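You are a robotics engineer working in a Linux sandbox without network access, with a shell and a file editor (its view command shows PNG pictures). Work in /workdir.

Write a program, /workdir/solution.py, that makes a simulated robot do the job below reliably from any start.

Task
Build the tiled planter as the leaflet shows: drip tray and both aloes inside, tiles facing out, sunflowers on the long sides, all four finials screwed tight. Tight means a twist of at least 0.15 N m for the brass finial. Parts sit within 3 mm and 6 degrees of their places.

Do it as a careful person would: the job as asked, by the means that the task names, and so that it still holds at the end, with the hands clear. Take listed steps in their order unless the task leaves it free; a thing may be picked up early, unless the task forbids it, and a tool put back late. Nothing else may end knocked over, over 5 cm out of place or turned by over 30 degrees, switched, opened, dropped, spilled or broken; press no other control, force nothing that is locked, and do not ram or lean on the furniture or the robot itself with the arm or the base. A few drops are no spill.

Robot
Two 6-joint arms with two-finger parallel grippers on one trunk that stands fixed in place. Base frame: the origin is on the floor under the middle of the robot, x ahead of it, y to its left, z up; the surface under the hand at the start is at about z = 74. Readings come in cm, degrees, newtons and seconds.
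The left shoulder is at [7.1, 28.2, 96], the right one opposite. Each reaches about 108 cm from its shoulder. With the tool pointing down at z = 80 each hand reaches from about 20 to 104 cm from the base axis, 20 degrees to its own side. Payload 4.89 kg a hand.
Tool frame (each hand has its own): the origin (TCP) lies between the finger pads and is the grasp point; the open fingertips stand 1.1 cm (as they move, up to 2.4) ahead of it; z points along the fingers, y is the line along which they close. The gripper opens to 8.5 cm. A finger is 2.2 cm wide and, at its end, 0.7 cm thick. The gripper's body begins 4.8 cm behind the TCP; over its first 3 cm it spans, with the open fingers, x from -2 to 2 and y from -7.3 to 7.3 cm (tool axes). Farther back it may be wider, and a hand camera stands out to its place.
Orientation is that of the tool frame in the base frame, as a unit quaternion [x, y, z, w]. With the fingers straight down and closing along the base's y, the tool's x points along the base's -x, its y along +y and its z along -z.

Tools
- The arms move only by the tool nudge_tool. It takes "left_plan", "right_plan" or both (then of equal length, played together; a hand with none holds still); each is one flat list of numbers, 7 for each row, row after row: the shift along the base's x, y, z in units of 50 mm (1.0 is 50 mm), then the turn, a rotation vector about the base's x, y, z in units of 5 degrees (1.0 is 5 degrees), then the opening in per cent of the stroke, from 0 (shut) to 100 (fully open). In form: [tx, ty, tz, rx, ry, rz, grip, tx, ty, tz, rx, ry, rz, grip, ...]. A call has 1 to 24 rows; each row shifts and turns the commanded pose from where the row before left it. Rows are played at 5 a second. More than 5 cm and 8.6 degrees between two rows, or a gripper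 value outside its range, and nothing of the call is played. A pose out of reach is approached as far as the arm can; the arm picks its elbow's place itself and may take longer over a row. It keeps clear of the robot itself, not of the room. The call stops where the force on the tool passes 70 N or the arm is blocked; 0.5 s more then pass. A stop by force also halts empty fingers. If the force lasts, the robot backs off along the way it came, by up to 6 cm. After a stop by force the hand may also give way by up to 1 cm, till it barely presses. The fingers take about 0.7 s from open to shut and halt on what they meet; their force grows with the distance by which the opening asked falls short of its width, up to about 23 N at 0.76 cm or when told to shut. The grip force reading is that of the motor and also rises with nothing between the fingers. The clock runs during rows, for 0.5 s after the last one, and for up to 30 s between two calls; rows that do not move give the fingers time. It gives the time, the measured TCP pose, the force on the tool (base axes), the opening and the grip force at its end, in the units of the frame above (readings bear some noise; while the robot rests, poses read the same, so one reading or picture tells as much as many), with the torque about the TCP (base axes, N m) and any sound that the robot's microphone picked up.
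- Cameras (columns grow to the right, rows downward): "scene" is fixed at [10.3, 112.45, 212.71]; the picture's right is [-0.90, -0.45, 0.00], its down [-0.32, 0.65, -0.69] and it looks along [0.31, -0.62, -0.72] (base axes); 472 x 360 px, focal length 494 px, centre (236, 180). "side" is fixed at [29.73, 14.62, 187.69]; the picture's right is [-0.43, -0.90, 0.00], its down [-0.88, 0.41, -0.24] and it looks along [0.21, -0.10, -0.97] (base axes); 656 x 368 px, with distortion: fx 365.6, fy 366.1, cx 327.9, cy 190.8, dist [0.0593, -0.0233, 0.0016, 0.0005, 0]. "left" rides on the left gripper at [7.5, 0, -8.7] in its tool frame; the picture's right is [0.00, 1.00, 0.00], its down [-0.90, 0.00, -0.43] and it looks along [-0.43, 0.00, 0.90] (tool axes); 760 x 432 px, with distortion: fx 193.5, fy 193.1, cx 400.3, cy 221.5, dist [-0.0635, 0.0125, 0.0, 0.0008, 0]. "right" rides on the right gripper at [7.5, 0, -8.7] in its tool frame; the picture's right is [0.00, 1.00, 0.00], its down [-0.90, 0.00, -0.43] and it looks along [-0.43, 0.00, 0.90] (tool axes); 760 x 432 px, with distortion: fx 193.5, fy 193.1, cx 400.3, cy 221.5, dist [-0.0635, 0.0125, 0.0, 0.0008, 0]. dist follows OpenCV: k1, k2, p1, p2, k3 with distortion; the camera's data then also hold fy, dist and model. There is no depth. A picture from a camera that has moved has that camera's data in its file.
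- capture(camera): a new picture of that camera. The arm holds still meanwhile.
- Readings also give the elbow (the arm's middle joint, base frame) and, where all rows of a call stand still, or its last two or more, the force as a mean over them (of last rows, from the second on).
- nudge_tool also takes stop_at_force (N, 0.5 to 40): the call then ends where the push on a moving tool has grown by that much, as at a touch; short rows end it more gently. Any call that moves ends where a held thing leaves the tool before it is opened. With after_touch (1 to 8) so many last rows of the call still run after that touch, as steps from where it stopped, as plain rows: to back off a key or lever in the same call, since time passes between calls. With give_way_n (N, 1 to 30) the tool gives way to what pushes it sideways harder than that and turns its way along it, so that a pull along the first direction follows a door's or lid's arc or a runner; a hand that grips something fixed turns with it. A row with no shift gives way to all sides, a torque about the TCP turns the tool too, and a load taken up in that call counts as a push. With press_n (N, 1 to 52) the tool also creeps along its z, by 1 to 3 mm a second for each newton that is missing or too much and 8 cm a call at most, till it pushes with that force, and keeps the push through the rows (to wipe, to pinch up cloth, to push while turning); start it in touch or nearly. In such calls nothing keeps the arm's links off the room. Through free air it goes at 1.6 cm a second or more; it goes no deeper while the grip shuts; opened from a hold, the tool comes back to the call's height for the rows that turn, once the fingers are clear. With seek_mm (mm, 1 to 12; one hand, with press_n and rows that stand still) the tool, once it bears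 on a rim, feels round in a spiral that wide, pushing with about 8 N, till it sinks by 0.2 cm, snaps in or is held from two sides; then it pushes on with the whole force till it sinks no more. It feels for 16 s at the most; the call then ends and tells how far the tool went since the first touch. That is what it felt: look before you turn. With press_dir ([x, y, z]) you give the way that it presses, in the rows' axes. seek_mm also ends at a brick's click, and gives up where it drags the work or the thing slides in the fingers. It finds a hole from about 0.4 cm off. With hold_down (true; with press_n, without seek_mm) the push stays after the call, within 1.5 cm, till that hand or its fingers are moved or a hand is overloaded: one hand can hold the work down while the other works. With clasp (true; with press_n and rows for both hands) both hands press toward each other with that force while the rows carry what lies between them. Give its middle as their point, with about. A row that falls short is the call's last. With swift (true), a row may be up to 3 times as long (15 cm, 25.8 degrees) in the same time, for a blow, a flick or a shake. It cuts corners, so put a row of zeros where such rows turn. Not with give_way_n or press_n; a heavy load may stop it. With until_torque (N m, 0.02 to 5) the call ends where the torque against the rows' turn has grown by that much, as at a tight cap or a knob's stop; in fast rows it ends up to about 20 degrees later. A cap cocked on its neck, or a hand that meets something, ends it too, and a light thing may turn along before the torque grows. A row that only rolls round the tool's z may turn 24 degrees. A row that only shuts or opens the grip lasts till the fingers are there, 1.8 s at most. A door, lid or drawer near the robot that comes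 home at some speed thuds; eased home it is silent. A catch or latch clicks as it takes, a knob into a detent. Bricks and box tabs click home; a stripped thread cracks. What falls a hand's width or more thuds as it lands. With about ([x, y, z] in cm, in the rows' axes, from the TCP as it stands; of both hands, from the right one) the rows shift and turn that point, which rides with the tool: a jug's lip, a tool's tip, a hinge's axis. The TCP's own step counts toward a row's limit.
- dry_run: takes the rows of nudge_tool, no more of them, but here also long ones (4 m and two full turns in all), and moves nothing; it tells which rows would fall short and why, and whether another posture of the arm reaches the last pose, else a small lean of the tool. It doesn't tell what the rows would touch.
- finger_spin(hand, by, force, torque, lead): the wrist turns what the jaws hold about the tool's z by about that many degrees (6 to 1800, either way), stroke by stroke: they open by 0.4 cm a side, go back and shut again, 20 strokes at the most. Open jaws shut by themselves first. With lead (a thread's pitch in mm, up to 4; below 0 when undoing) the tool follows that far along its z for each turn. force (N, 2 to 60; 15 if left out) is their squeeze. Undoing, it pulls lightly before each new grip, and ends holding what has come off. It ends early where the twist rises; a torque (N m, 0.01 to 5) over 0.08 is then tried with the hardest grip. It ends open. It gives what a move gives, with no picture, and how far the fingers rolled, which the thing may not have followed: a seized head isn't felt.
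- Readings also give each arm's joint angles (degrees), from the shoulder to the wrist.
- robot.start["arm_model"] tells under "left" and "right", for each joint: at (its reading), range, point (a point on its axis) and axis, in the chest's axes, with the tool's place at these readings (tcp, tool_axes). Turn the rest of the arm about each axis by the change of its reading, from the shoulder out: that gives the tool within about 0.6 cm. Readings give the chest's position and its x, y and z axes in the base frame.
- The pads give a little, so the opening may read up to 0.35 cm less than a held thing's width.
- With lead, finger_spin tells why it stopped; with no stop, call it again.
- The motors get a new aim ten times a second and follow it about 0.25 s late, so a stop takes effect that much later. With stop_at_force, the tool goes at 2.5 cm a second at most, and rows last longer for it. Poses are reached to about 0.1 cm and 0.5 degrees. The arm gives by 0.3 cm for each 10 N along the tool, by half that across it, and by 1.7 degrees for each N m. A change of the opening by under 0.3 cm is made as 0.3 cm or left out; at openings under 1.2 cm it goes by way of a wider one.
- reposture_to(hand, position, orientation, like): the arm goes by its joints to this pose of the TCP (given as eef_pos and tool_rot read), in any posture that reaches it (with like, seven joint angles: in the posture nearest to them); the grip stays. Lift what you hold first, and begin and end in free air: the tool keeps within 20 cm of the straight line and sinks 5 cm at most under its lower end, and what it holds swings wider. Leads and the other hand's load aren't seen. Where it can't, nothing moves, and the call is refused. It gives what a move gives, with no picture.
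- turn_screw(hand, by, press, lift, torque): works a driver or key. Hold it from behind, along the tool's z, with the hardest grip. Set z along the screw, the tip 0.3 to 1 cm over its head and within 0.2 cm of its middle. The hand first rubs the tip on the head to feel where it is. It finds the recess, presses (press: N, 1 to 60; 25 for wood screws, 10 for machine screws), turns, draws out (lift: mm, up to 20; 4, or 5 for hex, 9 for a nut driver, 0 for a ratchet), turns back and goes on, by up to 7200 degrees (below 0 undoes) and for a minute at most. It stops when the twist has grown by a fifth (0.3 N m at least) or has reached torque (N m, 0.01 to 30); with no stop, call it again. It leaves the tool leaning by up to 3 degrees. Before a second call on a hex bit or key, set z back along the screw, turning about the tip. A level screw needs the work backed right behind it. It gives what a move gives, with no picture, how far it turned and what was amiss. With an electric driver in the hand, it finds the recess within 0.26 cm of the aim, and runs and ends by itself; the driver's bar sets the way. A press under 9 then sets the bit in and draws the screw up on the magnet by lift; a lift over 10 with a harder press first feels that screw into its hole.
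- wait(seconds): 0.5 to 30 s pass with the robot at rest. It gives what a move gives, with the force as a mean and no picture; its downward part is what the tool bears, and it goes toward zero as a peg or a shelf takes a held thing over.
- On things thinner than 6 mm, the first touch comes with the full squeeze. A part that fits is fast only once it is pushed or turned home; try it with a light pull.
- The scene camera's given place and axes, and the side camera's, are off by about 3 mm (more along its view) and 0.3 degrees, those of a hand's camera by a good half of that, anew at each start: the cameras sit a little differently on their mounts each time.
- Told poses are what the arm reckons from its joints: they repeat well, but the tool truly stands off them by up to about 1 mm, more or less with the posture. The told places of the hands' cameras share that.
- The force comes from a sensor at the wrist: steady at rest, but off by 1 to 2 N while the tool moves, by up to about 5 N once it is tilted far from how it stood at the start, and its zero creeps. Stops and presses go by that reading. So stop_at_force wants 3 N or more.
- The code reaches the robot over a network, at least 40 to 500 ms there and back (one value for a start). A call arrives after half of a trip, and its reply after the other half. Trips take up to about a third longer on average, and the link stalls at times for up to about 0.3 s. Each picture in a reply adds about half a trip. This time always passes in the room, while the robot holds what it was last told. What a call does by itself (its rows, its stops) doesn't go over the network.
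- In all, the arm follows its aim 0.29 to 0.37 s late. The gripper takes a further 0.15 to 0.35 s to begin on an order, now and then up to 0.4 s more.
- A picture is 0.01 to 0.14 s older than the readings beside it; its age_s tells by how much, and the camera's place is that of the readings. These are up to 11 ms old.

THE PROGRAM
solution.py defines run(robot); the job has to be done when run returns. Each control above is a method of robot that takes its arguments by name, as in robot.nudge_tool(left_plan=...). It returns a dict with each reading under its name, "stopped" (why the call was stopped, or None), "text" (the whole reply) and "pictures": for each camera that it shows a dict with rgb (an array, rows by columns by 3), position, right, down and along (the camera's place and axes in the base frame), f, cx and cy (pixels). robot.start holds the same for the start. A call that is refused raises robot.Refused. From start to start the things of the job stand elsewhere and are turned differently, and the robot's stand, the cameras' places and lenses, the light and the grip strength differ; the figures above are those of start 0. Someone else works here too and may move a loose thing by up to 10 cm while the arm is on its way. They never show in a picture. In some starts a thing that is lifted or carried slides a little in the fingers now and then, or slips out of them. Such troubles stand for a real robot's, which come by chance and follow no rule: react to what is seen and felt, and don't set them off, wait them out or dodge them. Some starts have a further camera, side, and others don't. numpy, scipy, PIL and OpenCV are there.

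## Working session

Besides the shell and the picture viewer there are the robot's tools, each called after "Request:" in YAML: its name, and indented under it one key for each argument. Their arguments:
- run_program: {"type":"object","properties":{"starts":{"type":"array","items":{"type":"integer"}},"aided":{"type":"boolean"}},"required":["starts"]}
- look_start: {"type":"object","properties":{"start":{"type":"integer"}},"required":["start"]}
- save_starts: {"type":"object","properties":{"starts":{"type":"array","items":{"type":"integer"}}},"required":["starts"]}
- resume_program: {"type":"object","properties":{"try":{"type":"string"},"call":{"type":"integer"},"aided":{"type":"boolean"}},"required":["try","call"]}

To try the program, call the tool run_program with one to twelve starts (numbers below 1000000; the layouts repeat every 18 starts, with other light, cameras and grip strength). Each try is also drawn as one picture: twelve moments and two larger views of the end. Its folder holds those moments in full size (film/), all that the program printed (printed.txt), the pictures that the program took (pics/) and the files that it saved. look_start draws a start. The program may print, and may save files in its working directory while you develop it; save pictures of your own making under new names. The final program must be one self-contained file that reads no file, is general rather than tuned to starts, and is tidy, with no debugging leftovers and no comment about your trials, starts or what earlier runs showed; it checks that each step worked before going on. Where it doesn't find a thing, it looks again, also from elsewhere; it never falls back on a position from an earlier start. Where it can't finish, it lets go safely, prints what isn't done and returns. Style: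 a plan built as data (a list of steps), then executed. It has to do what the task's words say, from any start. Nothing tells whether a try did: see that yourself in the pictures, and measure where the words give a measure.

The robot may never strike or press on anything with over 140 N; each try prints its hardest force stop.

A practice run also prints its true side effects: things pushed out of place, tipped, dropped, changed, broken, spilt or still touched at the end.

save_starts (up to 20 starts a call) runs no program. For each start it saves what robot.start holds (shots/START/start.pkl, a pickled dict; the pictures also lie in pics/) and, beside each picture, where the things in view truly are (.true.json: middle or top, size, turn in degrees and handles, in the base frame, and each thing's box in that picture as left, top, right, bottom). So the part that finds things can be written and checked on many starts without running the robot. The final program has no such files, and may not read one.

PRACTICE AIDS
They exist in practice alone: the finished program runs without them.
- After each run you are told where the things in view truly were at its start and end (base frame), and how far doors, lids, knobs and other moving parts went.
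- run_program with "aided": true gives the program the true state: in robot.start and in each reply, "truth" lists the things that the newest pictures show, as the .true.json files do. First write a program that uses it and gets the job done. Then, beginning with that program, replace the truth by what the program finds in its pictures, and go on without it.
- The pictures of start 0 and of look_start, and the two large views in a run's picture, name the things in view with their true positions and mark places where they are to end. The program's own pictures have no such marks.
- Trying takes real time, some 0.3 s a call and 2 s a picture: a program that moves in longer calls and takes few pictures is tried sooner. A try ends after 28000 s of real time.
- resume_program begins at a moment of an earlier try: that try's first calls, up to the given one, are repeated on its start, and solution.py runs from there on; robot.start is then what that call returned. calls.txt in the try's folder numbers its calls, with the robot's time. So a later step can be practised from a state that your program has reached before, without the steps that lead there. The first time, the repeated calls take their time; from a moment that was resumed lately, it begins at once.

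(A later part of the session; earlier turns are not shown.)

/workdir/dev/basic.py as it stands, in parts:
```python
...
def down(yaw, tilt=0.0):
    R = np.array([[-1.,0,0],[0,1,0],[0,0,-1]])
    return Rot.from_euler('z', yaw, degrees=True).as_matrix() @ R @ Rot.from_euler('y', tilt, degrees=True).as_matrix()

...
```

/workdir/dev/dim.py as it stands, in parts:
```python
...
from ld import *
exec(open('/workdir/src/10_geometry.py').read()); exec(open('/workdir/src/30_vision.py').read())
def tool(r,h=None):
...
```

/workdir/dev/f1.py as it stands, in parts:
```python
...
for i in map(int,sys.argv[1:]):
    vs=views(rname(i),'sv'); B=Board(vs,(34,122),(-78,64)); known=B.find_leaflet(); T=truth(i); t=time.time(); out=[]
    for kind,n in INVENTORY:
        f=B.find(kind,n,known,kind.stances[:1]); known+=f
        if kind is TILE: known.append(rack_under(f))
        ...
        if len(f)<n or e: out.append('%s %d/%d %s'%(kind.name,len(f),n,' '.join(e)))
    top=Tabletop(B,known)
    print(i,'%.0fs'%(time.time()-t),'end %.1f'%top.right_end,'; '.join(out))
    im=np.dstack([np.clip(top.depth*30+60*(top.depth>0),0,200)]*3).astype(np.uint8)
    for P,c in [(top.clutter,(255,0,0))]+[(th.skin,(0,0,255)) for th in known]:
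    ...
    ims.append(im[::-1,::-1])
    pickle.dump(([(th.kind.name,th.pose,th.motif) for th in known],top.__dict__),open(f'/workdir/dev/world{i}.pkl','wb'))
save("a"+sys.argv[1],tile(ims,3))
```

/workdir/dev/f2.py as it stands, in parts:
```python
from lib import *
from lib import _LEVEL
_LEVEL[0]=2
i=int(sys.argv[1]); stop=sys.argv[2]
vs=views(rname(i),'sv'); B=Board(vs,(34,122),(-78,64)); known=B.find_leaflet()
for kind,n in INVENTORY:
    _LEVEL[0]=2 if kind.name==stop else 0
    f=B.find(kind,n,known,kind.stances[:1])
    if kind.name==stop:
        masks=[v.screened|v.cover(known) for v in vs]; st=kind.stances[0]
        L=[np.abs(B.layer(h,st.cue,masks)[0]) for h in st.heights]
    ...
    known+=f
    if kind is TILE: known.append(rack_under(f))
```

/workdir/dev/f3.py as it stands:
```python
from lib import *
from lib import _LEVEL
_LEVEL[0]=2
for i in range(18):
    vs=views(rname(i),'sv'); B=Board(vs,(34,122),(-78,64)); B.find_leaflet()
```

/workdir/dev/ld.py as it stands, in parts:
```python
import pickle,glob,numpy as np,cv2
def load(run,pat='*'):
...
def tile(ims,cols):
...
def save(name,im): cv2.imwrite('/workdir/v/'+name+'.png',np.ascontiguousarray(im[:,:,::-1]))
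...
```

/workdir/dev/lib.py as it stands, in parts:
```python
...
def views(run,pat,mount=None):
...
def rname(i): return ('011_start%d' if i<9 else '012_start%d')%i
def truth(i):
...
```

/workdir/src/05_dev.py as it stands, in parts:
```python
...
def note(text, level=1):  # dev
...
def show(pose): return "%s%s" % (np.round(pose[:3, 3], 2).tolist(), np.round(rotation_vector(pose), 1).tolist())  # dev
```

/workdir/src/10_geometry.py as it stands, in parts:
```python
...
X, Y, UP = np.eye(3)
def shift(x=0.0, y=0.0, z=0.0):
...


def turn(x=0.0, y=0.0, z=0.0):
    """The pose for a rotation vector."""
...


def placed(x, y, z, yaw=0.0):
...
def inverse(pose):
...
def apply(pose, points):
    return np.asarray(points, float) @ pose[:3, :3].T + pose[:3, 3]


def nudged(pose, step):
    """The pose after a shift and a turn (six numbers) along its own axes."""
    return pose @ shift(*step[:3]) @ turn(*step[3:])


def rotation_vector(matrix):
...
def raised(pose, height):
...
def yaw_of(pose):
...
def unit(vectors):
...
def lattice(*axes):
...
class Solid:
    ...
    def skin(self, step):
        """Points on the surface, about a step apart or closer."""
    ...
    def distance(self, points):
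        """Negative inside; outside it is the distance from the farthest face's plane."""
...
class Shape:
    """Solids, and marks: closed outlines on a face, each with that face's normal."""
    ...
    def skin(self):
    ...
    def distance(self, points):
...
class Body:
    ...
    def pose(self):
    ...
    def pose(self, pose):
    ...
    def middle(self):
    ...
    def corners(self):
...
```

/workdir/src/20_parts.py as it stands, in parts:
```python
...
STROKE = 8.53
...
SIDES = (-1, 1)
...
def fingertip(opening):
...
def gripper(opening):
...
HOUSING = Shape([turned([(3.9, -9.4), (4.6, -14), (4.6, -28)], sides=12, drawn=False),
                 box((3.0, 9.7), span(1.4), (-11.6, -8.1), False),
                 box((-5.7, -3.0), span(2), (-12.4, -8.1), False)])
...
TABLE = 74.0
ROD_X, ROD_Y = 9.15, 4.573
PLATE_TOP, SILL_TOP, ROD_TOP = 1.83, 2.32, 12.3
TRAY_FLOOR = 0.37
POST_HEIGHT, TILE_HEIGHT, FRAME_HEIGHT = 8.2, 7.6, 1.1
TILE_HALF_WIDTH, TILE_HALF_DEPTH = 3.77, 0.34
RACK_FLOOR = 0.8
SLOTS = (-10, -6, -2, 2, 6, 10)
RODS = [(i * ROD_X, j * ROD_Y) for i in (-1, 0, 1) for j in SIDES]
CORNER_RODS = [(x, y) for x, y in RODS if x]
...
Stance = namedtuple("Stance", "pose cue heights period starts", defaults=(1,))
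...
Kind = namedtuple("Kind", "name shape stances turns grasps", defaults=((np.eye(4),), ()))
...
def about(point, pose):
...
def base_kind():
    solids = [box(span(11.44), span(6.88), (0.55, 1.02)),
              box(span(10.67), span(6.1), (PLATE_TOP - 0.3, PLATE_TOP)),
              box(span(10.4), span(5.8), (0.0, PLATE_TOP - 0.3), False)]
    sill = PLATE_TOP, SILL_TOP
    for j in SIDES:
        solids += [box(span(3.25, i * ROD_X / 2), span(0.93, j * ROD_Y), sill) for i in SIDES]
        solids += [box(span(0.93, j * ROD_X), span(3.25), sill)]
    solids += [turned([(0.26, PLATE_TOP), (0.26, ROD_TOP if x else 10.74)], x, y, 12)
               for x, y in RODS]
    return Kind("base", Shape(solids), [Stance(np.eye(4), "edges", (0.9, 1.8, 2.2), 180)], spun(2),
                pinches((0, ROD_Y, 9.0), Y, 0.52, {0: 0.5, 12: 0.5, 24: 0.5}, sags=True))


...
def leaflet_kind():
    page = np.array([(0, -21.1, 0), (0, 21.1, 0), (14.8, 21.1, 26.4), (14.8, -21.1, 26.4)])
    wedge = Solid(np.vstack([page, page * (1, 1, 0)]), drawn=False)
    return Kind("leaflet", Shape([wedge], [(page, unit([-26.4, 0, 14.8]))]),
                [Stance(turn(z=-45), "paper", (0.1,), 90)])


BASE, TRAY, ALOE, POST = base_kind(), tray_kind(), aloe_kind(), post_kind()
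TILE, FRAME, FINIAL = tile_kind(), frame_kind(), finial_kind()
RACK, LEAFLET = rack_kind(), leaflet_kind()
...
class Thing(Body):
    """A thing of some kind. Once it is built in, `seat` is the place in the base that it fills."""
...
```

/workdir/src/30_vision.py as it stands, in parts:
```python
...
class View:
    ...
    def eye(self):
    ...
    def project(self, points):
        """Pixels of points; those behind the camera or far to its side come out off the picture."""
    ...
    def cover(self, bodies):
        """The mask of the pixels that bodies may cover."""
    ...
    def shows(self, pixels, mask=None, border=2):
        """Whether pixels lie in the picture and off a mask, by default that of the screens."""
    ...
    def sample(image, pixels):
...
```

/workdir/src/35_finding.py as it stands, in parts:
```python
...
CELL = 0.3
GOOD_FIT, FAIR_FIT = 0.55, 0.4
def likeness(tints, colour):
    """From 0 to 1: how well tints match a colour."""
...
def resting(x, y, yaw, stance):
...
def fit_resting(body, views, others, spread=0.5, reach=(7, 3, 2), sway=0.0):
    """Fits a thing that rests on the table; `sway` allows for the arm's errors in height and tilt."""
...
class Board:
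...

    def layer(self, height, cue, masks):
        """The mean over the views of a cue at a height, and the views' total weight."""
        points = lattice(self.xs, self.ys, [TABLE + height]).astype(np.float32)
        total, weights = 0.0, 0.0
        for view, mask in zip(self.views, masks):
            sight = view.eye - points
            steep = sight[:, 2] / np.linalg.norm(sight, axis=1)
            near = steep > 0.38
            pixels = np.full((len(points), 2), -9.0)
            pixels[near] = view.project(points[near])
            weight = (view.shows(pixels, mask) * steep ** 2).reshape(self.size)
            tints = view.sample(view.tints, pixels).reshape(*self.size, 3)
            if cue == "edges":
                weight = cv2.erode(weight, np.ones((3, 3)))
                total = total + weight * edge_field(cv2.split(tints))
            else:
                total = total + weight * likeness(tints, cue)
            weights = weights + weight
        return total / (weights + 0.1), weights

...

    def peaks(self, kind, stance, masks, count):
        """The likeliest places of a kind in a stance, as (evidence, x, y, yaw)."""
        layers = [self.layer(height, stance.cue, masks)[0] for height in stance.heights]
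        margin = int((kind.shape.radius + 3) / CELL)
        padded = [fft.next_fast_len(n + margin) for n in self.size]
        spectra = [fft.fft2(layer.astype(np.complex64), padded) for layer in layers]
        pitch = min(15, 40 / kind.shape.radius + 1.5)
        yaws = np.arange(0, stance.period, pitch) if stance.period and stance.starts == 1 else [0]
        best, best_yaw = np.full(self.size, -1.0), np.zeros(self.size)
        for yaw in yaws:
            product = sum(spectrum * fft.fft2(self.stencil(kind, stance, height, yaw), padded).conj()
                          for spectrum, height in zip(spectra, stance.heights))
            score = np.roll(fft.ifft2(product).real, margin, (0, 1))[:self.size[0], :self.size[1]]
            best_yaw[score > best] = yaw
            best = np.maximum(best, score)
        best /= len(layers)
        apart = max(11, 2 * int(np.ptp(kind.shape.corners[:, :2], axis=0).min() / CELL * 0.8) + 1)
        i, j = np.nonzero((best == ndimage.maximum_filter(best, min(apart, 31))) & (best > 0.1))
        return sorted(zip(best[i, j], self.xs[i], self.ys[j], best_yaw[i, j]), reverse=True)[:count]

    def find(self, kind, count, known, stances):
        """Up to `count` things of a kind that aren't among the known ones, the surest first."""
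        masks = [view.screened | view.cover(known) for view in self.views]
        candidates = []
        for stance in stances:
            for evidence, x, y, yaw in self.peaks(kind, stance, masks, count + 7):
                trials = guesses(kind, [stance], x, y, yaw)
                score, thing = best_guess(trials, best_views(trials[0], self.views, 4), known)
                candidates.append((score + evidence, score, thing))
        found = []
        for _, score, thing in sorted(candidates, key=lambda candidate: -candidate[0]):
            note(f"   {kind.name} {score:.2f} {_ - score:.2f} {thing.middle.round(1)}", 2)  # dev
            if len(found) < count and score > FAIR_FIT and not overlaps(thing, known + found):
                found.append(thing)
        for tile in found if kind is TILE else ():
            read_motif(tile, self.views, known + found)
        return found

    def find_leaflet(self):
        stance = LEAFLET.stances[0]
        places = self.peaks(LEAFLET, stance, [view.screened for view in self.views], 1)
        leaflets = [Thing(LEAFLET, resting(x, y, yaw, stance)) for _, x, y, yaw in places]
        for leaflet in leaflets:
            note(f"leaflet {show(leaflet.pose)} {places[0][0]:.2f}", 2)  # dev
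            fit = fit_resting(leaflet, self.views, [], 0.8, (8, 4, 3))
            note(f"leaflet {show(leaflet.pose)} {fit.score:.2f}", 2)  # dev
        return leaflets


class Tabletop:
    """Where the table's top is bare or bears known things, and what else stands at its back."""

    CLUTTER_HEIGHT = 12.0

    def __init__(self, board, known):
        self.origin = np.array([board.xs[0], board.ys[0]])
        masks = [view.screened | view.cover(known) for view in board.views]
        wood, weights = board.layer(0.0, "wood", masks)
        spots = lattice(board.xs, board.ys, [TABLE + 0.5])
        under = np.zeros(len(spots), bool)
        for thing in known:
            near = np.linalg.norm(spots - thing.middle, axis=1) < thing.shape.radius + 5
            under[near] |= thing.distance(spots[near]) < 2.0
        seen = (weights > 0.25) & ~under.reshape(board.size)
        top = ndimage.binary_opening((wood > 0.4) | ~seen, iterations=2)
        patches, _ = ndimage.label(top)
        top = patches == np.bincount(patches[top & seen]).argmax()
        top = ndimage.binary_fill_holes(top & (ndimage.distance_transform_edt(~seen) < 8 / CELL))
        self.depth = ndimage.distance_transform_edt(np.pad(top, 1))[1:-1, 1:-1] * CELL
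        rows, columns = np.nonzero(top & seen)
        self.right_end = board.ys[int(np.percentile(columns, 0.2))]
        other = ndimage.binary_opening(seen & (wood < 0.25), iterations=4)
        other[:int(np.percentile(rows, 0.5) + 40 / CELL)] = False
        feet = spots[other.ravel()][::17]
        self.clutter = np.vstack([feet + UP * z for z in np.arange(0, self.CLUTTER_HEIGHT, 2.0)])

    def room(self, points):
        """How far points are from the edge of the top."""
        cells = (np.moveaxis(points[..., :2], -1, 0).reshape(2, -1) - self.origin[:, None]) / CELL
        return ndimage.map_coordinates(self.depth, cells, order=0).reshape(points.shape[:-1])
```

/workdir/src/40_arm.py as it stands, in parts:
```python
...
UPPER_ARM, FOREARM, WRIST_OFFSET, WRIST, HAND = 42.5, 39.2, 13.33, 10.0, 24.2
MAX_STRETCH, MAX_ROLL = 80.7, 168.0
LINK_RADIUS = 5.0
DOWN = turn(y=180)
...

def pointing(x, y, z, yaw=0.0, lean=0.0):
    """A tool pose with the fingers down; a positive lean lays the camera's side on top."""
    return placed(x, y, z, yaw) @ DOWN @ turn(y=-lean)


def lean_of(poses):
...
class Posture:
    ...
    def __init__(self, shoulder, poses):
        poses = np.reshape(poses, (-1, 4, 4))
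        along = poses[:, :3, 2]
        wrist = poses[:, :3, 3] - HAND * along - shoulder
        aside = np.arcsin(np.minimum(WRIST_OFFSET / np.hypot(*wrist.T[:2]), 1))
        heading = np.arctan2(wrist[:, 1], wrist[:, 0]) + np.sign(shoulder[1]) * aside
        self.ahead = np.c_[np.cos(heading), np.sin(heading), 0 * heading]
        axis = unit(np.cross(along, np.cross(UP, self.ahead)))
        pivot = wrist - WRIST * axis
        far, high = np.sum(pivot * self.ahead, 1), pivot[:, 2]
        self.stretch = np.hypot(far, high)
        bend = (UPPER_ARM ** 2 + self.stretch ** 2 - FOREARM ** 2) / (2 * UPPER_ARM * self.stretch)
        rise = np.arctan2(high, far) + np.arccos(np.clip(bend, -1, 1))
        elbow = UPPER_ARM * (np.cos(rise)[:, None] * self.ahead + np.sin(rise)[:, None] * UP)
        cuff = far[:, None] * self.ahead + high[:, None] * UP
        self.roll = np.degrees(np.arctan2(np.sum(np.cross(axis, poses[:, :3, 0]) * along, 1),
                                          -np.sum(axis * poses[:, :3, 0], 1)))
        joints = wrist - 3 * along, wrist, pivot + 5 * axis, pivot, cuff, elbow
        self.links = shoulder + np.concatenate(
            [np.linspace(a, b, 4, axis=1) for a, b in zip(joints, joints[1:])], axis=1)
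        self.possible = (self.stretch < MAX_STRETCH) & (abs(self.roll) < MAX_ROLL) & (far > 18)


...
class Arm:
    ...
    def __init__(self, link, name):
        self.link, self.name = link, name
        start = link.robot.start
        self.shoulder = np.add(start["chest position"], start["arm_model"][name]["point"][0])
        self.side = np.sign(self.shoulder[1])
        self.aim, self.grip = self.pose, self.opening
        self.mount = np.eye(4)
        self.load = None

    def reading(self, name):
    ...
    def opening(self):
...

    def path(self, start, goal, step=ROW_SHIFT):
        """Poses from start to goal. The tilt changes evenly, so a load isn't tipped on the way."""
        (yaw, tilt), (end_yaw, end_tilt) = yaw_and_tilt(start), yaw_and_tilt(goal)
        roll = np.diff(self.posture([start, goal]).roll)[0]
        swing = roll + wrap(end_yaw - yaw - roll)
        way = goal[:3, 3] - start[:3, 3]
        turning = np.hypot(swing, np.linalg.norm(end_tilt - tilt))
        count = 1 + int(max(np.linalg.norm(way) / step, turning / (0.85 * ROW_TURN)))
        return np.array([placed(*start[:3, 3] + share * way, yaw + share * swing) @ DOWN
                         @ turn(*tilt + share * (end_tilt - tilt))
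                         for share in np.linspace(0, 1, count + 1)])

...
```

```bash
cd /workdir && export OMP_NUM_THREADS=1 OPENBLAS_NUM_THREADS=1 && python3 - <<'E'
p='src/35_finding.py'; s=open(p).read()
a=s.index('    def find_leaflet'); b=s.index('class Tabletop')
s=s[:a]+'''    def find_leaflet(self):
        """The leaflet's foot is a line with paper behind it, and wood before it and at its ends."""
        paper, wood = (np.float32(self.layer(0.0, cue, [view.screened for view in self.views])[0])
                       for cue in ("paper", "wood"))
        steps = np.arange(-90, 91) * CELL
        places = []
        for yaw in np.arange(-30, 31, 3.0):
            u, v, _ = apply(turn(z=-yaw), lattice(steps, steps, [0])).T.reshape(3, len(steps), -1)
            along = abs(v) < LEAFLET_HALF_WIDTH
            strips = [(paper - wood, along & (abs(u - 1.5) < 1.5)), (wood, along & (abs(u + 1) < 1)),
                      (wood, ~along & (abs(v) < LEAFLET_HALF_WIDTH + 3) & (abs(u - 1.5) < 1.5))]
            score = np.prod([cv2.filter2D(image, -1, np.float32(strip / strip.sum())).clip(0)
                             for image, strip in strips], axis=0)
            i, j = np.unravel_index(score.argmax(), self.size)
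            places.append((score[i, j], self.xs[i], self.ys[j], yaw))
        _, x, y, yaw = max(places)
        leaflet = Thing(LEAFLET, placed(x, y, TABLE, yaw))
        note(f"leaflet {show(leaflet.pose)} {_:.2f}", 2)  # dev
        fit = fit_resting(leaflet, self.views, [], 0.8, (8, 4, 3))
        note(f"leaflet {show(leaflet.pose)} {fit.score:.2f}", 2)  # dev
        return [leaflet] if fit.score > FAIR_FIT / 2 else []


'''+s[b:]
open(p,'w').write(s)
p='src/20_parts.py'; s=open(p).read()
s=s.replace('''    return Kind("leaflet", Shape([wedge], [(page, unit([-26.4, 0, 14.8]))]),
                [Stance(turn(z=-45), "paper", (0.1,), 90)])''','''    return Kind("leaflet", Shape([wedge], [(page, unit([-26.4, 0, 14.8]))]), [])''')
s=s.replace('''    page = np.array([(0, -21.1, 0), (0, 21.1, 0), (14.8, 21.1, 26.4), (14.8, -21.1, 26.4)])
''','''    page = np.array([(0, -1, 0), (0, 1, 0), (14.8, 1, 26.4), (14.8, -1, 26.4)])
    page[:, 1] *= LEAFLET_HALF_WIDTH
''').replace("RACK_FLOOR = 0.8\n","RACK_FLOOR = 0.8\nLEAFLET_HALF_WIDTH = 21.1\n")
open(p,'w').write(s)
E
cd dev; python3 f3.py | paste - - | sed 's/, 74.0\]\[0.0, 0.0//g'
```

```text
leaflet [86.5, -3.0, 0.0] 0.30	leaflet [86.53, -3.14, -0.8] 0.68
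leaflet [100.6, 2.4, 3.0] 0.41	leaflet [100.57, 2.49, 3.0] 0.62
leaflet [97.9, 5.1, -6.0] 0.29	leaflet [97.96, 5.04, -4.3] 0.54
leaflet [102.1, 9.9, -6.0] 0.35	leaflet [102.04, 9.81, -5.1] 0.74
leaflet [100.0, 1.8, 6.0] 0.34	leaflet [100.08, 1.51, 7.2] 0.59
leaflet [88.0, -23.7, 6.0] 0.23	leaflet [87.96, -23.51, 5.7] 0.65
leaflet [90.4, 0.3, 0.0] 0.40	leaflet [90.69, 0.38, 1.3] 0.61
leaflet [91.9, 0.9, -6.0] 0.26	leaflet [92.03, 0.94, -6.7] 0.66
leaflet [88.9, -15.3, 0.0] 0.26	leaflet [89.14, -15.42, 2.3] 0.56
leaflet [85.6, -4.2, -3.0] 0.32	leaflet [85.75, -4.2, -4.0] 0.55
leaflet [99.4, -6.6, -3.0] 0.40	leaflet [99.43, -6.5, -1.8] 0.51
leaflet [92.8, 5.4, 0.0] 0.29	leaflet [92.76, 5.55, -1.4] 0.70
leaflet [98.5, 9.3, 3.0] 0.32	leaflet [98.57, 9.05, 4.3] 0.50
leaflet [88.9, -6.6, -6.0] 0.31	leaflet [88.93, -6.47, -6.6] 0.65
leaflet [95.2, -8.4, 6.0] 0.25	leaflet [95.28, -8.28, 5.4] 0.62
leaflet [81.1, 4.5, -3.0] 0.19	leaflet [80.91, 4.3, -2.5] 0.58
leaflet [83.8, 8.7, 3.0] 0.27	leaflet [83.66, 8.55, 4.1] 0.57
leaflet [94.9, 5.7, 0.0] 0.31	leaflet [95.25, 5.38, 1.1] 0.59
```

```bash
cd /workdir && export OMP_NUM_THREADS=1 OPENBLAS_NUM_THREADS=1 && python3 - <<'E'
p='src/35_finding.py'; s=open(p).read()
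a=s.index('class Tabletop')
s=s[:a]+'''class Tabletop:
    """The table's top, the wall at its right end, and the clutter at its back."""

    CLUTTER_HEIGHT = 12.0

    def __init__(self, board, known):
        self.origin = np.array([board.xs[0], board.ys[0]])
        masks = [view.screened | view.cover(known) for view in board.views]
        wood, weights = board.layer(0.0, "wood", masks)
        spots = lattice(board.xs, board.ys, [TABLE + 0.5])
        under = np.zeros(len(spots), bool)
        for thing in known:
            near = np.linalg.norm(spots - thing.middle, axis=1) < thing.shape.radius + 5
            under[near] |= thing.distance(spots[near]) < 2.0
        seen = (weights > 0.25) & ~under.reshape(board.size)
        top = ndimage.binary_opening((wood > 0.4) | ~seen, iterations=2)
        patches, _ = ndimage.label(top)
        top = patches == np.bincount(patches[top & seen]).argmax()
        top = ndimage.binary_fill_holes(top & (ndimage.distance_transform_edt(~seen) < 8 / CELL))
        self.depth = ndimage.distance_transform_edt(np.pad(top, 1))[1:-1, 1:-1] * CELL
        rows, columns = np.nonzero(top & seen)
        self.wall = board.ys[int(np.percentile(columns, 0.2))] - 1.5
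        clutter = ndimage.binary_opening(seen & (wood < 0.25), iterations=4)
        clutter[:int(np.percentile(rows, 0.5) + 40 / CELL)] = False
        clutter[:, board.ys < self.wall + 3] = False
        self.clutter = np.float32(clutter * (TABLE + self.CLUTTER_HEIGHT))

    def room(self, points):
        """How far points are from the edge of the top."""
        cells = (np.moveaxis(points[..., :2], -1, 0).reshape(2, -1) - self.origin[:, None]) / CELL
        return ndimage.map_coordinates(self.depth, cells, order=0).reshape(points.shape[:-1])
'''
open(p,'w').write(s)
p='src/40_arm.py'; s=open(p).read()
s=s.replace('''def pointing(x, y, z, yaw=0.0, lean=0.0):
    """A tool pose with the fingers down; a positive lean lays the camera's side on top."""
    return placed(x, y, z, yaw) @ DOWN @ turn(y=-lean)''','''def pointing(x, y, z, yaw=0.0):
    """A tool pose with the fingers down. At a yaw of 0 the camera is on the robot's side."""
    return placed(x, y, z, yaw) @ DOWN''')
s=s.replace("LINK_RADIUS = 5.0","LINK_RADIUS = 6.0")
s=s.replace('''        self.possible = (self.stretch < MAX_STRETCH) & (abs(self.roll) < MAX_ROLL) & (far > 18)
''','''        self.possible = ((self.stretch < MAX_STRETCH) & (abs(self.roll) < MAX_ROLL)
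                         & (pivot[:, 0] > 18))
''')
s=s.replace('''        self.mount = np.eye(4)
        self.load = None
''','''        self.home = pointing(46, 40 * self.side + 3, 108)
        self.mount = np.eye(4)
        self.load = None
''')
s=s.replace('''    def path(self, start''','''    def slack(self, points):
        """How much farther out than the points the hand could stand with its fingers down."""
        way = points - self.shoulder
        far = np.sqrt(np.maximum(MAX_STRETCH ** 2 - (way[..., 2] + HAND) ** 2, 0))
        return np.hypot(far + WRIST, WRIST_OFFSET) - np.linalg.norm(way[..., :2], axis=-1)

    def path(self, start''')
open(p,'w').write(s)
p='src/10_geometry.py'; s=open(p).read()
s=s.replace('''    return np.asarray(points, float) @ pose[:3, :3].T + pose[:3, 3]
''','''    return np.asarray(points, float) @ pose[:3, :3].T + pose[:3, 3]


def apply_each(poses, points):
    """The points at each of several poses."""
    return points @ poses[:, :3, :3].transpose(0, 2, 1) + poses[:, None, :3, 3]
''')
open(p,'w').write(s)
E
cat > src/50_planning.py <<'E'
# ---------------------------------------------------------------------------------------------
# Planning: the hands come and go from above, so a map of heights tells what is in their way
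# ---------------------------------------------------------------------------------------------

MAX_LEAN = 57.0
MARGIN_COSTS = {0.2: 3.0, 0.5: 1.2, 1.0: 0.0}
TRAVEL_MARGIN = 1.5
PICK_RISE = 9.0
SLIDE_HEIGHT = 0.6


def approach_opening(grasp):
    return round(min(grasp.width + max(1.7, 0.4 * grasp.width), STROKE), 1)


def release_opening(grasp):
    return round(min(grasp.width + max(1.0, 0.3 * grasp.width), STROKE), 1)


def taut(values):
    """A string drawn tight over the values."""
    values = np.array(values, float)
    for _ in range(len(values) ** 2):
        values[1:-1] = np.maximum(values[1:-1], (values[:-2] + values[2:]) / 2)
    return values


class Terrain:
    """The heights of some bodies and of the table's clutter."""

    STEP = CELL / 2

    def __init__(self, tabletop, bodies):
        self.origin, self.wall = tabletop.origin, tabletop.wall
        self.heights = tabletop.clutter.repeat(2, 0).repeat(2, 1)
        self.widened = {}
        for body in bodies:
            for solid in body.shape.solids:
                self._add(solid, body.pose)

    def cells(self, points, pool=1):
        cells = ((points[..., :2] - self.origin) / self.STEP + 0.5).astype(int)
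        return np.moveaxis(np.clip(cells, 0, np.subtract(self.heights.shape, 1)) // pool, -1, 0)

    def _add(self, solid, pose):
        rows, columns = (np.arange(min(n), max(n) + 1) for n in self.cells(apply(pose, solid.corners)))
        planes = solid.planes @ inverse(pose)
        slopes = np.where(abs(planes[:, 2]) < 1e-3, 1e-3, planes[:, 2])
        spots = self.origin + lattice(rows, columns) * self.STEP
        levels = -(spots @ planes[:, :2].T + planes[:, 3]) / slopes
        top = levels[:, slopes > 0].min(1)
        top[top < levels[:, slopes < 0].max(1)] = 0
        patch = self.heights[rows[0]:rows[-1] + 1, columns[0]:columns[-1] + 1]
        patch[:] = np.maximum(patch, top.reshape(patch.shape))

    def shortfall(self, points, margin):
        """How much higher each row of points must be to keep a margin from everything."""
        pool = max(1, int(margin))
        if margin not in self.widened:
            size = 2 * int(round(margin / self.STEP / pool)) + 1
            coarse = ndimage.maximum_filter(self.heights, pool, origin=-(pool // 2))[::pool, ::pool]
            wide = cv2.dilate(coarse, cv2.getStructuringElement(cv2.MORPH_ELLIPSE, (size, size)))
            self.widened[margin] = np.maximum(wide + 0.7 * min(margin, 1.5), TABLE + 0.06)
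        return (self.widened[margin][tuple(self.cells(points, pool))] - points[..., 2]).max(-1)

    def hindrance(self, posture, tools):
        """For an arm's links and its hand's housing: the shortfall, and the reach into the wall."""
        housing = apply_each(tools, HOUSING.skin[::4])
        shortfall = np.maximum(self.shortfall(posture.links - LINK_RADIUS * UP, LINK_RADIUS),
                               self.shortfall(housing - 0.5 * UP, TRAVEL_MARGIN))
        rightmost = np.minimum(posture.links[..., 1].min(1) - LINK_RADIUS, housing[..., 1].min(1) - 4)
        return shortfall, self.wall - rightmost

    def is_free(self, shape, poses, margin):
        """Whether a shape has room on the table at each of some poses."""
        points = apply_each(np.array(poses), shape.skin)
        points[..., 2] = TABLE + 0.1
        return self.shortfall(points, margin) < 0


class Place(Body):
    """Where a thing is to go. It is guided over the last `entry` of its way down, it may be let go
    `drop` too high where the hand has no room, and the hand may lean by `lean` at most."""

    def __init__(self, kind, pose, carrier=None, entry=0.0, drop=0.0, lean=MAX_LEAN, motif=None):
        super().__init__(kind.shape, pose, carrier)
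        self.kind, self.entry, self.drop, self.lean, self.motif = kind, entry, drop, lean, motif


# How an arm can hold a thing at some pose: `hand` is the tool's pose in the thing's axes.
Option = namedtuple("Option", "cost arm grasp hand drop")

# One pick and place.
Leg = namedtuple("Leg", "cost pick place")


class Planner:
    """Knows where the things are, and works out how to move them."""

    def __init__(self, arms):
        self.arms = arms
        self.things = []
        self.tabletop = None
        self.reserved = []

    def of_kind(self, kind):
        return [thing for thing in self.things if thing.kind is kind]

    def standing(self, without=()):
        loads = [arm.load for arm in self.arms]
        return [thing for thing in self.things if thing not in without and thing not in loads]

    def terrain(self, without=()):
        return Terrain(self.tabletop, self.standing(without))

    def other(self, arm):
        return next(other for other in self.arms if other is not arm)

    def comfort(self, arm, tools, terrain, rise):
        """The cost of an arm's posture at tool poses and up to `rise` above; inf where impossible."""
        low, high = arm.posture(tools), arm.posture(raised(tools, rise))
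        shortfall, overhang = terrain.hindrance(low, tools)
        idle = self.other(arm)
        parked = np.vstack([idle.posture(idle.home).links[0], apply(idle.home, HOUSING.skin[::40]),
                            apply(idle.home, gripper(STROKE).corners)])
        apart = cKDTree(parked).query(high.links)[0].min(1)
        cost = np.maximum(high.stretch - 76, 0) / 2 + (low.roll / 130) ** 2
        usable = low.possible & high.possible & (shortfall < 0) & (overhang < 0) & (apart > 14)
        return np.where(usable, cost, np.inf)

    def options(self, place, terrain, opening, rise, grasps=None, arms=None):
        """The best way for each arm and each grasp to hold a thing at a place."""
        options = {}
        for number, grasp in enumerate(grasps or place.kind.grasps):
            hands = np.array(place.kind.turns) @ grasp.pose
            hands = hands[lean_of(place.pose @ hands) < place.lean]
            if not len(hands):
                continue
            tools = place.pose @ hands
            comforts = {arm: self.comfort(arm, tools, terrain, rise) for arm in arms or self.arms}
            usable = np.isfinite(np.min(list(comforts.values()), axis=0))
            points = apply_each(tools[usable], gripper(opening(grasp)).skin)
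            costs, drops = np.full(len(tools), np.inf), np.zeros(len(tools))
            for margin, penalty in MARGIN_COSTS.items():
                drop = np.full(len(tools), np.inf)
                drop[usable] = np.maximum(terrain.shortfall(points, margin), 0)
                cost = np.where(drop <= place.drop, penalty + 4 * drop, np.inf)
                drops[cost < costs] = drop[cost < costs]
                costs = np.minimum(costs, cost)
            costs += grasp.cost + lean_of(tools) / 15 + 2 * np.maximum(-tools[:, 2, 0], 0)
            for arm, comfort in comforts.items():
                best = np.argmin(costs + comfort)
                if np.isfinite(costs[best] + comfort[best]):
                    options[arm, number] = Option(costs[best] + comfort[best], arm, grasp,
                                                  hands[best], drops[best])
        return options

    def picks(self, thing, terrain):
        return self.options(Place(thing.kind, thing.pose), terrain, approach_opening, PICK_RISE)

    def stations(self, thing, goal, terrain):
        """Free places to set a thing down on its way to a goal, the handiest first."""
        kind = thing.kind
        stances = [stance for stance in kind.stances if stance.pose[2, 2] > 0.9
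                   or abs(stance.pose[2, 2] - abs(thing.pose[2, 2])) < 0.3]
        if kind is TILE:
            stances = stances[1:]
            yield from self.empty_slots(thing)
        spots = lattice(np.arange(42, 96, 2.0), np.arange(-52, 54, 2.0), [TABLE + 0.1])
        crowding = sum(terrain.shortfall(spots[:, None], margin) > 0 for margin in (4.0, 6.0, 9.0))
        effort = (0.5 * np.linalg.norm(spots - thing.middle, axis=1) + 9 * crowding
                  + 0.5 * np.linalg.norm(spots - goal.middle, axis=1))
        effort[(terrain.shortfall(spots[:, None], 3.0) > 0) | (self.tabletop.room(spots) < 4)] = np.inf
        while np.isfinite(effort).any():
            spot = spots[effort.argmin()]
            effort[np.linalg.norm(spots - spot, axis=1) < 5] = np.inf
            for stance in stances:
                for yaw in np.arange(0, max(stance.period, 1), 90):
                    place = Place(kind, resting(*spot[:2], yaw_of(goal.pose) + yaw, stance))
                    if (self.tabletop.room(place.corners).min() > 2
                            and terrain.is_free(kind.shape, [place.pose], 2.0)[0]
                            and not self.intrudes(place, self.reserved)):
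                        yield place

    def empty_slots(self, tile):
        for rack in self.of_kind(RACK):
            for x in SLOTS:
                for yaw in (90, -90):
                    place = Place(TILE, placed(x, 0, RACK_FLOOR, yaw), rack, entry=1.8)
                    if all(np.linalg.norm(other.middle - place.middle) > 2.5
                           for other in self.of_kind(TILE) if other is not tile):
                        yield place

    def join(self, one, picks, other, puts, terrain):
        """The cheapest leg between two places, given the options at each."""
        legs = [Leg(picks[key].cost + puts[key].cost, picks[key], other) for key in picks if key in puts]
        slides = any(leg.pick.grasp.sags for leg in legs) and terrain.is_free(
            one.shape, self.sweep(one.pose, other.pose), 0.5).all()
        return min((leg for leg in legs if slides or not leg.pick.grasp.sags),
                   key=lambda leg: leg.cost, default=Leg(np.inf, None, other))

    @staticmethod
    def sweep(start, goal, count=9):
        """The poses of a thing that slides evenly from start to goal."""
        way, twist = goal[:3, 3] - start[:3, 3], rotation_vector(goal @ inverse(start))
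        return [shift(*share * way) @ about(start[:3, 3], turn(*share * twist)) @ start
                for share in np.linspace(0, 1, count)]

    def direct(self, thing, goal):
        terrain = self.terrain([thing])
        puts = self.options(goal, terrain, release_opening, goal.entry + 2)
        return self.join(thing, self.picks(thing, terrain), goal, puts, terrain)

    def route(self, thing, goal, detour=False):
        """The first leg of the way to a goal; with `detour` the way must lead over a station."""
        terrain = self.terrain([thing])
        picks = self.picks(thing, terrain)
        puts = self.options(goal, terrain, release_opening, goal.entry + 2)
        direct = self.join(thing, picks, goal, puts, terrain)
        if not picks or not puts or (direct.pick and not detour):
            return direct
        firsts, lasts, routes = [], [], []
        for count, station in zip(range(120), self.stations(thing, goal, terrain)):
            options = self.options(station, terrain, approach_opening, PICK_RISE)
            first = self.join(thing, picks, station, options, terrain)
            last = self.join(station, options, goal, puts, terrain)
            firsts += [(first, options)] if first.pick else []
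            lasts += [(station, options, last.cost)] if last.pick else []
            if first.pick and last.pick:
                routes.append(first._replace(cost=first.cost + last.cost + 0.05 * count))
            if len(routes) > 3:
                break
        routes = routes or [
            first._replace(cost=first.cost + cost + 0.1 * rank
                           + self.join(first.place, options, station, others, terrain).cost)
            for rank, (first, options) in enumerate(firsts[:30]) for station, others, cost in lasts[:10]]
        return min((leg for leg in routes if np.isfinite(leg.cost)), key=lambda leg: leg.cost,
                   default=Leg(np.inf, None, goal))

    @staticmethod
    def gaps(body, poses):
        """How far a body is, seen from above, from the base at each of some poses."""
        hull = cv2.convexHull(np.float32(body.corners[:, :2]))[:, 0]
        hull = cv2.approxPolyDP(hull, 0.15, True)[:, 0]
        rim = np.vstack([np.linspace(a, b, 2 + int(np.linalg.norm(b - a) / 1.5))
                         for a, b in zip(hull, np.roll(hull, 1, 0))])
        poses = np.reshape(poses, (-1, 4, 4))
        local = (rim - poses[:, None, :2, 3]) @ poses[:, :2, :2]
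        beyond = abs(local) - BASE.shape.corners[:, :2].max(0)
        return np.linalg.norm(np.maximum(beyond, 0), axis=-1).min(1)

    def intrudes(self, body, sweep):
        """Whether a body is in the way of the base, which slides along `sweep` to be built on."""
        gaps = self.gaps(body, sweep)
        return len(gaps) and (gaps.min() < 0.9 or gaps[-1] < (6.0 if body.kind is FINIAL else 1.3))

    def site(self):
        """Where to build: the hand by the rack must reach all rods, and the other the middle."""
        base, rack = self.of_kind(BASE)[0], self.of_kind(RACK)[0]
        near, far = sorted(self.arms, key=lambda arm: np.linalg.norm(arm.shoulder - rack.middle))
        steps = lattice(*[np.arange(-24, 24.1, 1.5)] * 2, np.arange(-90, 91, 10))
        poses = np.tile(np.eye(4), (len(steps), 1, 1))
        poses[:, :3, :3] = Rotation.from_euler("z", steps[:, 2:] + yaw_of(base.pose), True).as_matrix()
        poses[:, :3, 3] = base.pose[:3, 3] + steps * (1, 1, 0)
        rods = np.array([(x, y, ROD_TOP + POST_HEIGHT + 1) for x, y in RODS])
        usable = ((near.slack(apply_each(poses, rods)).min(1) > 0.5)
                  & (far.slack(poses[:, :3, 3] + 20 * UP) > 0.5)
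                  & (self.tabletop.room(apply_each(poses, BASE.shape.corners[:8])).min(1) > 2))
        for thing in self.of_kind(RACK) + self.of_kind(LEAFLET):
            usable[usable] = self.gaps(thing, poses[usable]) > 1.3
        efforts = np.hypot(*steps.T[:2]) + abs(steps[:, 2]) / 12 + 8 * steps.any(1)
        movable = [thing for thing in self.things
                   if thing.kind not in (BASE, RACK, LEAFLET, TILE)]
        prices = {thing: (4 if thing.kind is FINIAL else 7 + thing.shape.radius)
                  if self.picks(thing, self.terrain([thing])) else 100 for thing in movable}
        for thing in movable:
            efforts[usable] += prices[thing] * (self.gaps(thing, poses[usable]) < 1.3) * 0.99
        best = np.inf, [base.pose]
        for index in np.flatnonzero(usable)[np.argsort(efforts[usable])][:400]:
            sweep = self.sweep(base.pose, poses[index])
            cost = (np.hypot(*steps[index, :2]) + abs(steps[index, 2]) / 12 + 8 * steps[index].any()
                    + sum(prices.get(thing, np.inf) for thing in self.standing([base])
                          if self.intrudes(thing, sweep)))
            best = min(best, (cost, sweep), key=lambda entry: entry[0])
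            if efforts[index] > best[0]:
                break
        note(f"site {show(base.pose)} -> {show(best[1][-1])} cost {best[0]:.1f}")  # dev
        return best[1]

    def way(self, arm, goal, terrain):
        """Poses from above where the arm is to above a goal, as low as is clear of everything."""
        tools = arm.path(arm.aim, goal, 1.5)
        points = gripper(round(max(arm.grip, arm.opening), 1)).skin[::2]
        if arm.load:
            points = np.vstack([points, apply(arm.load.offset, arm.load.shape.skin)])
        points = np.vstack([points, [0, 0, fingertip(arm.opening)]])
        for _ in range(4):
            posture = arm.posture(tools)
            shortfall, overhang = terrain.hindrance(posture, tools)
            tools[1:-1, :3, 3] += (taut(np.maximum(overhang, 0))[:, None] * Y - posture.ahead
                                   * taut(np.maximum(posture.stretch - MAX_STRETCH, 0))[:, None])[1:-1]
            moved = apply_each(tools, points)
            shortfall = np.max([shortfall, terrain.shortfall(moved, TRAVEL_MARGIN),
                                TABLE + 1.5 - moved[..., 2].min(1)], axis=0)
            needed = ndimage.maximum_filter1d(tools[:, 2, 3] + shortfall, 3 if _ == 0 else 1)
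            tools[:, 2, 3] = taut(np.maximum(needed, tools[:, 2, 3]))
        return tools
E
cat > src/70_plan.py <<'E'
# ---------------------------------------------------------------------------------------------
# The plan
# ---------------------------------------------------------------------------------------------

FRAME_SEAT = PLATE_TOP + POST_HEIGHT
FINIAL_SEAT = FRAME_SEAT + FRAME_HEIGHT

# A part's place in the base's axes; the last four fields are those of a Place.
Seat = namedtuple("Seat", "kind pose entry drop lean motif", defaults=(0.0, MAX_LEAN, None))

SEATS = [
    Seat(TRAY, shift(z=PLATE_TOP), SILL_TOP - PLATE_TOP),
    *[Seat(ALOE, shift(4.6 * side, 0, PLATE_TOP + TRAY_FLOOR), 1.25) for side in SIDES],
    *[Seat(POST, shift(x, y, PLATE_TOP), (ROD_TOP if x else MIDDLE_ROD_TOP) - PLATE_TOP, 2.5)
      for x, y in RODS],
    *[Seat(TILE, placed(i * ROD_X / 2, j * ROD_Y, SILL_TOP, 90 + 90 * j), FRAME_SEAT - SILL_TOP, 2.0,
           25, "sunflower") for j in SIDES for i in SIDES],
    *[Seat(TILE, placed(side * ROD_X, 0, SILL_TOP, 90 * side), FRAME_SEAT - SILL_TOP, 2.0, 25, "daisy")
      for side in SIDES],
    Seat(FRAME, shift(z=FRAME_SEAT), ROD_TOP - FRAME_SEAT, 1.2),
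    *[Seat(FINIAL, shift(x, y, FINIAL_SEAT), ROD_TOP - FINIAL_SEAT, 0.0, 8) for x, y in CORNER_RODS],
]
E
sed -i 's/^PLATE_TOP, SILL_TOP, ROD_TOP = 1.83, 2.32, 12.3/PLATE_TOP, SILL_TOP, MIDDLE_ROD_TOP, ROD_TOP = 1.83, 2.32, 10.74, 12.3/; s/ROD_TOP if x else 10.74/ROD_TOP if x else MIDDLE_ROD_TOP/' src/20_parts.py
cd dev; python3 - <<'E'
s=open('f1.py').read()
a=s.index("    im=np.dstack"); b=s.index("    pickle.dump")
s=s[:a]+s[b:]
s=s.replace("top.right_end","top.wall").replace('save("a"+sys.argv[1],tile(ims,3))','')
open('f1.py','w').write(s)
E
(python3 f1.py 0 1 2 3 4 5 6 7 8 > o1.txt & python3 f1.py 9 10 11 12 13 14 15 16 17 > o2.txt; wait); cat o1.txt o2.txt | sed 's/frame 1.1.*finial 4.4.*//'
```

```text
0 14s end -63.9 tile 6/6 BAD0.2/-180/None; 
1 14s end -63.9 
2 14s end -59.7 
3 14s end -59.1 post 6/6 BAD0.3/-12/None; 
4 14s end -64.2 post 6/6 BAD0.8/-29/None; 
5 14s end -74.4 tile 6/6 BAD0.2/-180/None; 
6 14s end -59.4 tile 6/6 BAD0.1/180/None; 
7 14s end -63.9 
8 13s end -69.0 tile 3/6 ; post 6/6 BAD0.6/19/None; 
9 14s end -64.2 
10 14s end -59.1 
11 14s end -63.6 post 6/6 BAD0.1/9/None; 
12 14s end -59.1 
13 14s end -68.7 
14 14s end -74.1 post 6/6 BAD0.1/35/None; 
15 14s end -63.9 tile 6/6 BAD0.1/179/None BAD0.1/180/None; post 6/6 BAD0.4/20/None; 
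16 14s end -59.1 tile 6/6 BAD0.2/-179/None; 
17 14s end -59.1 
```

```bash
cd /workdir/dev && export OMP_NUM_THREADS=1 OPENBLAS_NUM_THREADS=1 && python3 f2.py 8 tile; cat > m3.py <<'E'
from lib import *
for i in range(18):
    vs=views(rname(i),'sv'); T=[o for o in truth(i) if 'tile' in o['name']]; ts=[]
    for o in T:
        P=apply(placed(*o['centre'][:2],74.8,o['yaw']),lattice(np.linspace(-3,3,5),[0],[7.6]))
        for v in vs:
            px=v.project(P); sh=v.shows(px)&(unit(v.eye-P)[:,2]>.7); ts.append(v.sample(v.tints,px)[sh])
    t=np.vstack(ts); print(i,np.percentile(t,[20,50,80],axis=0).T.round(2).tolist(),likeness(t,'cream').mean().round(2))
E
python3 m3.py
```

```text
leaflet [88.9, -15.3, 74.0][0.0, 0.0, 0.0] 0.26
leaflet [89.14, -15.42, 74.0][0.0, 0.0, 2.3] 0.56
   tile 0.69 0.61 [62.8 14.3 78.6]
   tile 0.69 0.55 [82.6 14.  78.6]
   tile 0.63 0.56 [66.8 14.3 78.6]
   tile 0.25 0.56 [43.6 59.  78.6]
   tile 0.17 0.63 [37.7 63.4 78.6]
   tile 0.24 0.54 [37.9 58.1 78.6]
   tile 0.22 0.56 [43.6 34.8 78.6]
   tile 0.22 0.54 [43.6 39.8 78.6]
   tile 0.21 0.54 [43.6 42.7 78.6]
   tile 0.10 0.61 [34.4 50.9 78.6]
   tile 0.17 0.54 [40.2 58.  78.6]
   tile 0.09 0.61 [34.2 58.1 78.6]
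   tile 0.09 0.60 [34.  53.7 78.6]
   motif [[0.0, 0.0], [0.64, 0.0]]
   motif [[0.0, 0.0], [0.51, 0.09]]
   motif [[0.0, 0.0], [0.03, 0.34]]
0 [[0.38, 0.55, 0.6], [-0.2, -0.19, -0.18], [-0.18, -0.17, -0.16]] 0.94
1 [[0.46, 0.54, 0.6], [-0.23, -0.21, -0.19], [-0.2, -0.19, -0.17]] 1.0
2 [[0.17, 0.36, 0.48], [-0.2, -0.18, -0.15], [-0.18, -0.15, -0.11]] 0.76
3 [[0.32, 0.48, 0.59], [-0.2, -0.19, -0.17], [-0.19, -0.18, -0.15]] 0.96
4 [[0.4, 0.49, 0.55], [-0.21, -0.19, -0.17], [-0.19, -0.17, -0.15]] 0.99
5 [[0.36, 0.43, 0.47], [-0.2, -0.19, -0.18], [-0.2, -0.18, -0.16]] 0.98
6 [[0.46, 0.54, 0.58], [-0.23, -0.21, -0.19], [-0.21, -0.19, -0.17]] 1.0
7 [[0.39, 0.51, 0.55], [-0.28, -0.22, -0.18], [-0.21, -0.18, -0.15]] 0.92
8 [[0.24, 0.37, 0.44], [-0.24, -0.18, -0.13], [-0.18, -0.15, -0.12]] 0.83
9 [[0.12, 0.25, 0.46], [-0.2, -0.18, -0.12], [-0.17, -0.14, -0.1]] 0.61
10 [[0.38, 0.47, 0.57], [-0.23, -0.2, -0.19], [-0.2, -0.18, -0.16]] 0.97
11 [[0.41, 0.51, 0.59], [-0.19, -0.18, -0.17], [-0.17, -0.17, -0.15]] 0.98
12 [[0.36, 0.46, 0.56], [-0.21, -0.2, -0.18], [-0.19, -0.17, -0.15]] 0.99
13 [[0.43, 0.49, 0.53], [-0.24, -0.22, -0.2], [-0.22, -0.19, -0.17]] 1.0
14 [[0.41, 0.45, 0.51], [-0.19, -0.18, -0.17], [-0.18, -0.17, -0.15]] 0.96
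15 [[0.55, 0.62, 0.68], [-0.2, -0.19, -0.18], [-0.17, -0.16, -0.15]] 1.0
16 [[0.49, 0.57, 0.61], [-0.22, -0.2, -0.19], [-0.19, -0.18, -0.16]] 0.99
17 [[0.21, 0.41, 0.54], [-0.19, -0.17, -0.12], [-0.16, -0.15, -0.1]] 0.79
```

```bash
cd /workdir && export OMP_NUM_THREADS=1 OPENBLAS_NUM_THREADS=1 && python3 - <<'E'
p='src/35_finding.py'; s=open(p).read()
a=s.index('class Tabletop')
s=s[:a]+'''class Tabletop:
    """The table's top, the wall at its right end, and the clutter at its back."""

    CLUTTER_HEIGHT = 12.0

    def __init__(self, board):
        self.origin = np.array([board.xs[0], board.ys[0]])
        wood, weights = board.layer(0.0, "wood", board.masks([]))
        patches, _ = ndimage.label(ndimage.binary_opening((wood > 0.4) & (weights > 0.25), iterations=3))
        sizes = np.bincount(patches.ravel())
        rows, columns = np.nonzero((patches > 0) & (sizes[patches] > 0.1 * sizes[1:].max()))
        top = cv2.fillConvexPoly(np.zeros(board.size, np.uint8),
                                 cv2.convexHull(np.int32(np.c_[columns, rows])), 1)
        self.depth = ndimage.distance_transform_edt(np.pad(top, 1))[1:-1, 1:-1] * CELL
        self.wall = board.ys[int(np.percentile(columns, 0.2))] - 1.5
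        self.back_rows = board.xs > board.xs[int(np.percentile(rows, 0.5))] + 40
        self.clutter = np.zeros(board.size, np.float32)

    def find_clutter(self, board, known):
        wood, weights = board.layer(0.0, "wood", board.masks(known))
        clutter = ndimage.binary_opening((weights > 0.25) & (wood < 0.25), iterations=4)
        clutter &= self.back_rows[:, None] & (board.ys > self.wall + 3)
        self.clutter[clutter] = TABLE + self.CLUTTER_HEIGHT

    def room(self, points):
        """How far points are from the edge of the top."""
        cells = (np.moveaxis(points[..., :2], -1, 0).reshape(2, -1) - self.origin[:, None]) / CELL
        return ndimage.map_coordinates(self.depth, cells, order=0).reshape(points.shape[:-1])
'''
s=s.replace('''    def layer(self, height, cue, masks):''','''    def masks(self, known):
        return [view.screened | view.cover(known) for view in self.views]

    def layer(self, height, cue, masks):''')
s=s.replace("masks = [view.screened | view.cover(known) for view in self.views]\n        candidates","masks = self.masks(known)\n        candidates")
s=s.replace("self.layer(0.0, cue, [view.screened for view in self.views])[0]","self.layer(0.0, cue, self.masks([]))[0]")
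s=s.replace("def peaks(self, kind, stance, masks, count):","def peaks(self, kind, stance, masks, tabletop):")
s=s.replace('''        best /= len(layers)
''','''        best /= len(layers)
        best[tabletop.room(lattice(self.xs, self.ys)).reshape(self.size) == 0] = 0
''')
s=s.replace("best_yaw[i, j]), reverse=True)[:count]","best_yaw[i, j]), reverse=True)")
s=s.replace("def find(self, kind, count, known, stances):","def find(self, kind, count, known, stances, tabletop):")
s=s.replace("self.peaks(kind, stance, masks, count + 7)","self.peaks(kind, stance, masks, tabletop)[:count + 7]")
open(p,'w').write(s)
E
cd dev; sed -i 's/known=B.find_leaflet()/top=Tabletop(B); known=B.find_leaflet()/; s/kind.stances\[:1\])/kind.stances[:1],top)/; s/top=Tabletop(B,known)/top.find_clutter(B,known)/' f1.py f2.py
(python3 f1.py 0 1 2 3 4 5 6 7 8 > o1.txt & python3 f1.py 9 10 11 12 13 14 15 16 17 > o2.txt; wait); cat o1.txt o2.txt | sed 's/frame 1.1.*finial 4.4.*//'
```

```text
0 15s end -63.9 tile 6/6 BAD0.2/-180/None; 
1 14s end -63.9 
2 14s end -59.7 
3 14s end -59.1 post 6/6 BAD0.3/-12/None; 
4 15s end -63.9 post 6/6 BAD0.8/-29/None; 
5 15s end -74.1 tile 6/6 BAD0.2/-180/None; 
6 14s end -59.4 tile 6/6 BAD0.1/180/None; 
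7 15s end -63.9 
8 15s end -69.0 post 6/6 BAD0.6/19/None; 
9 14s end -64.2 
10 14s end -59.1 
11 14s end -63.6 post 6/6 BAD0.1/9/None; 
12 15s end -59.1 
13 16s end -68.7 
14 15s end -73.8 post 6/6 BAD0.1/35/None; 
15 15s end -63.9 tile 6/6 BAD0.1/179/None BAD0.1/180/None; post 6/6 BAD0.4/20/None; 
16 15s end -59.1 tile 6/6 BAD0.2/-179/None; 
17 14s end -59.1 
```

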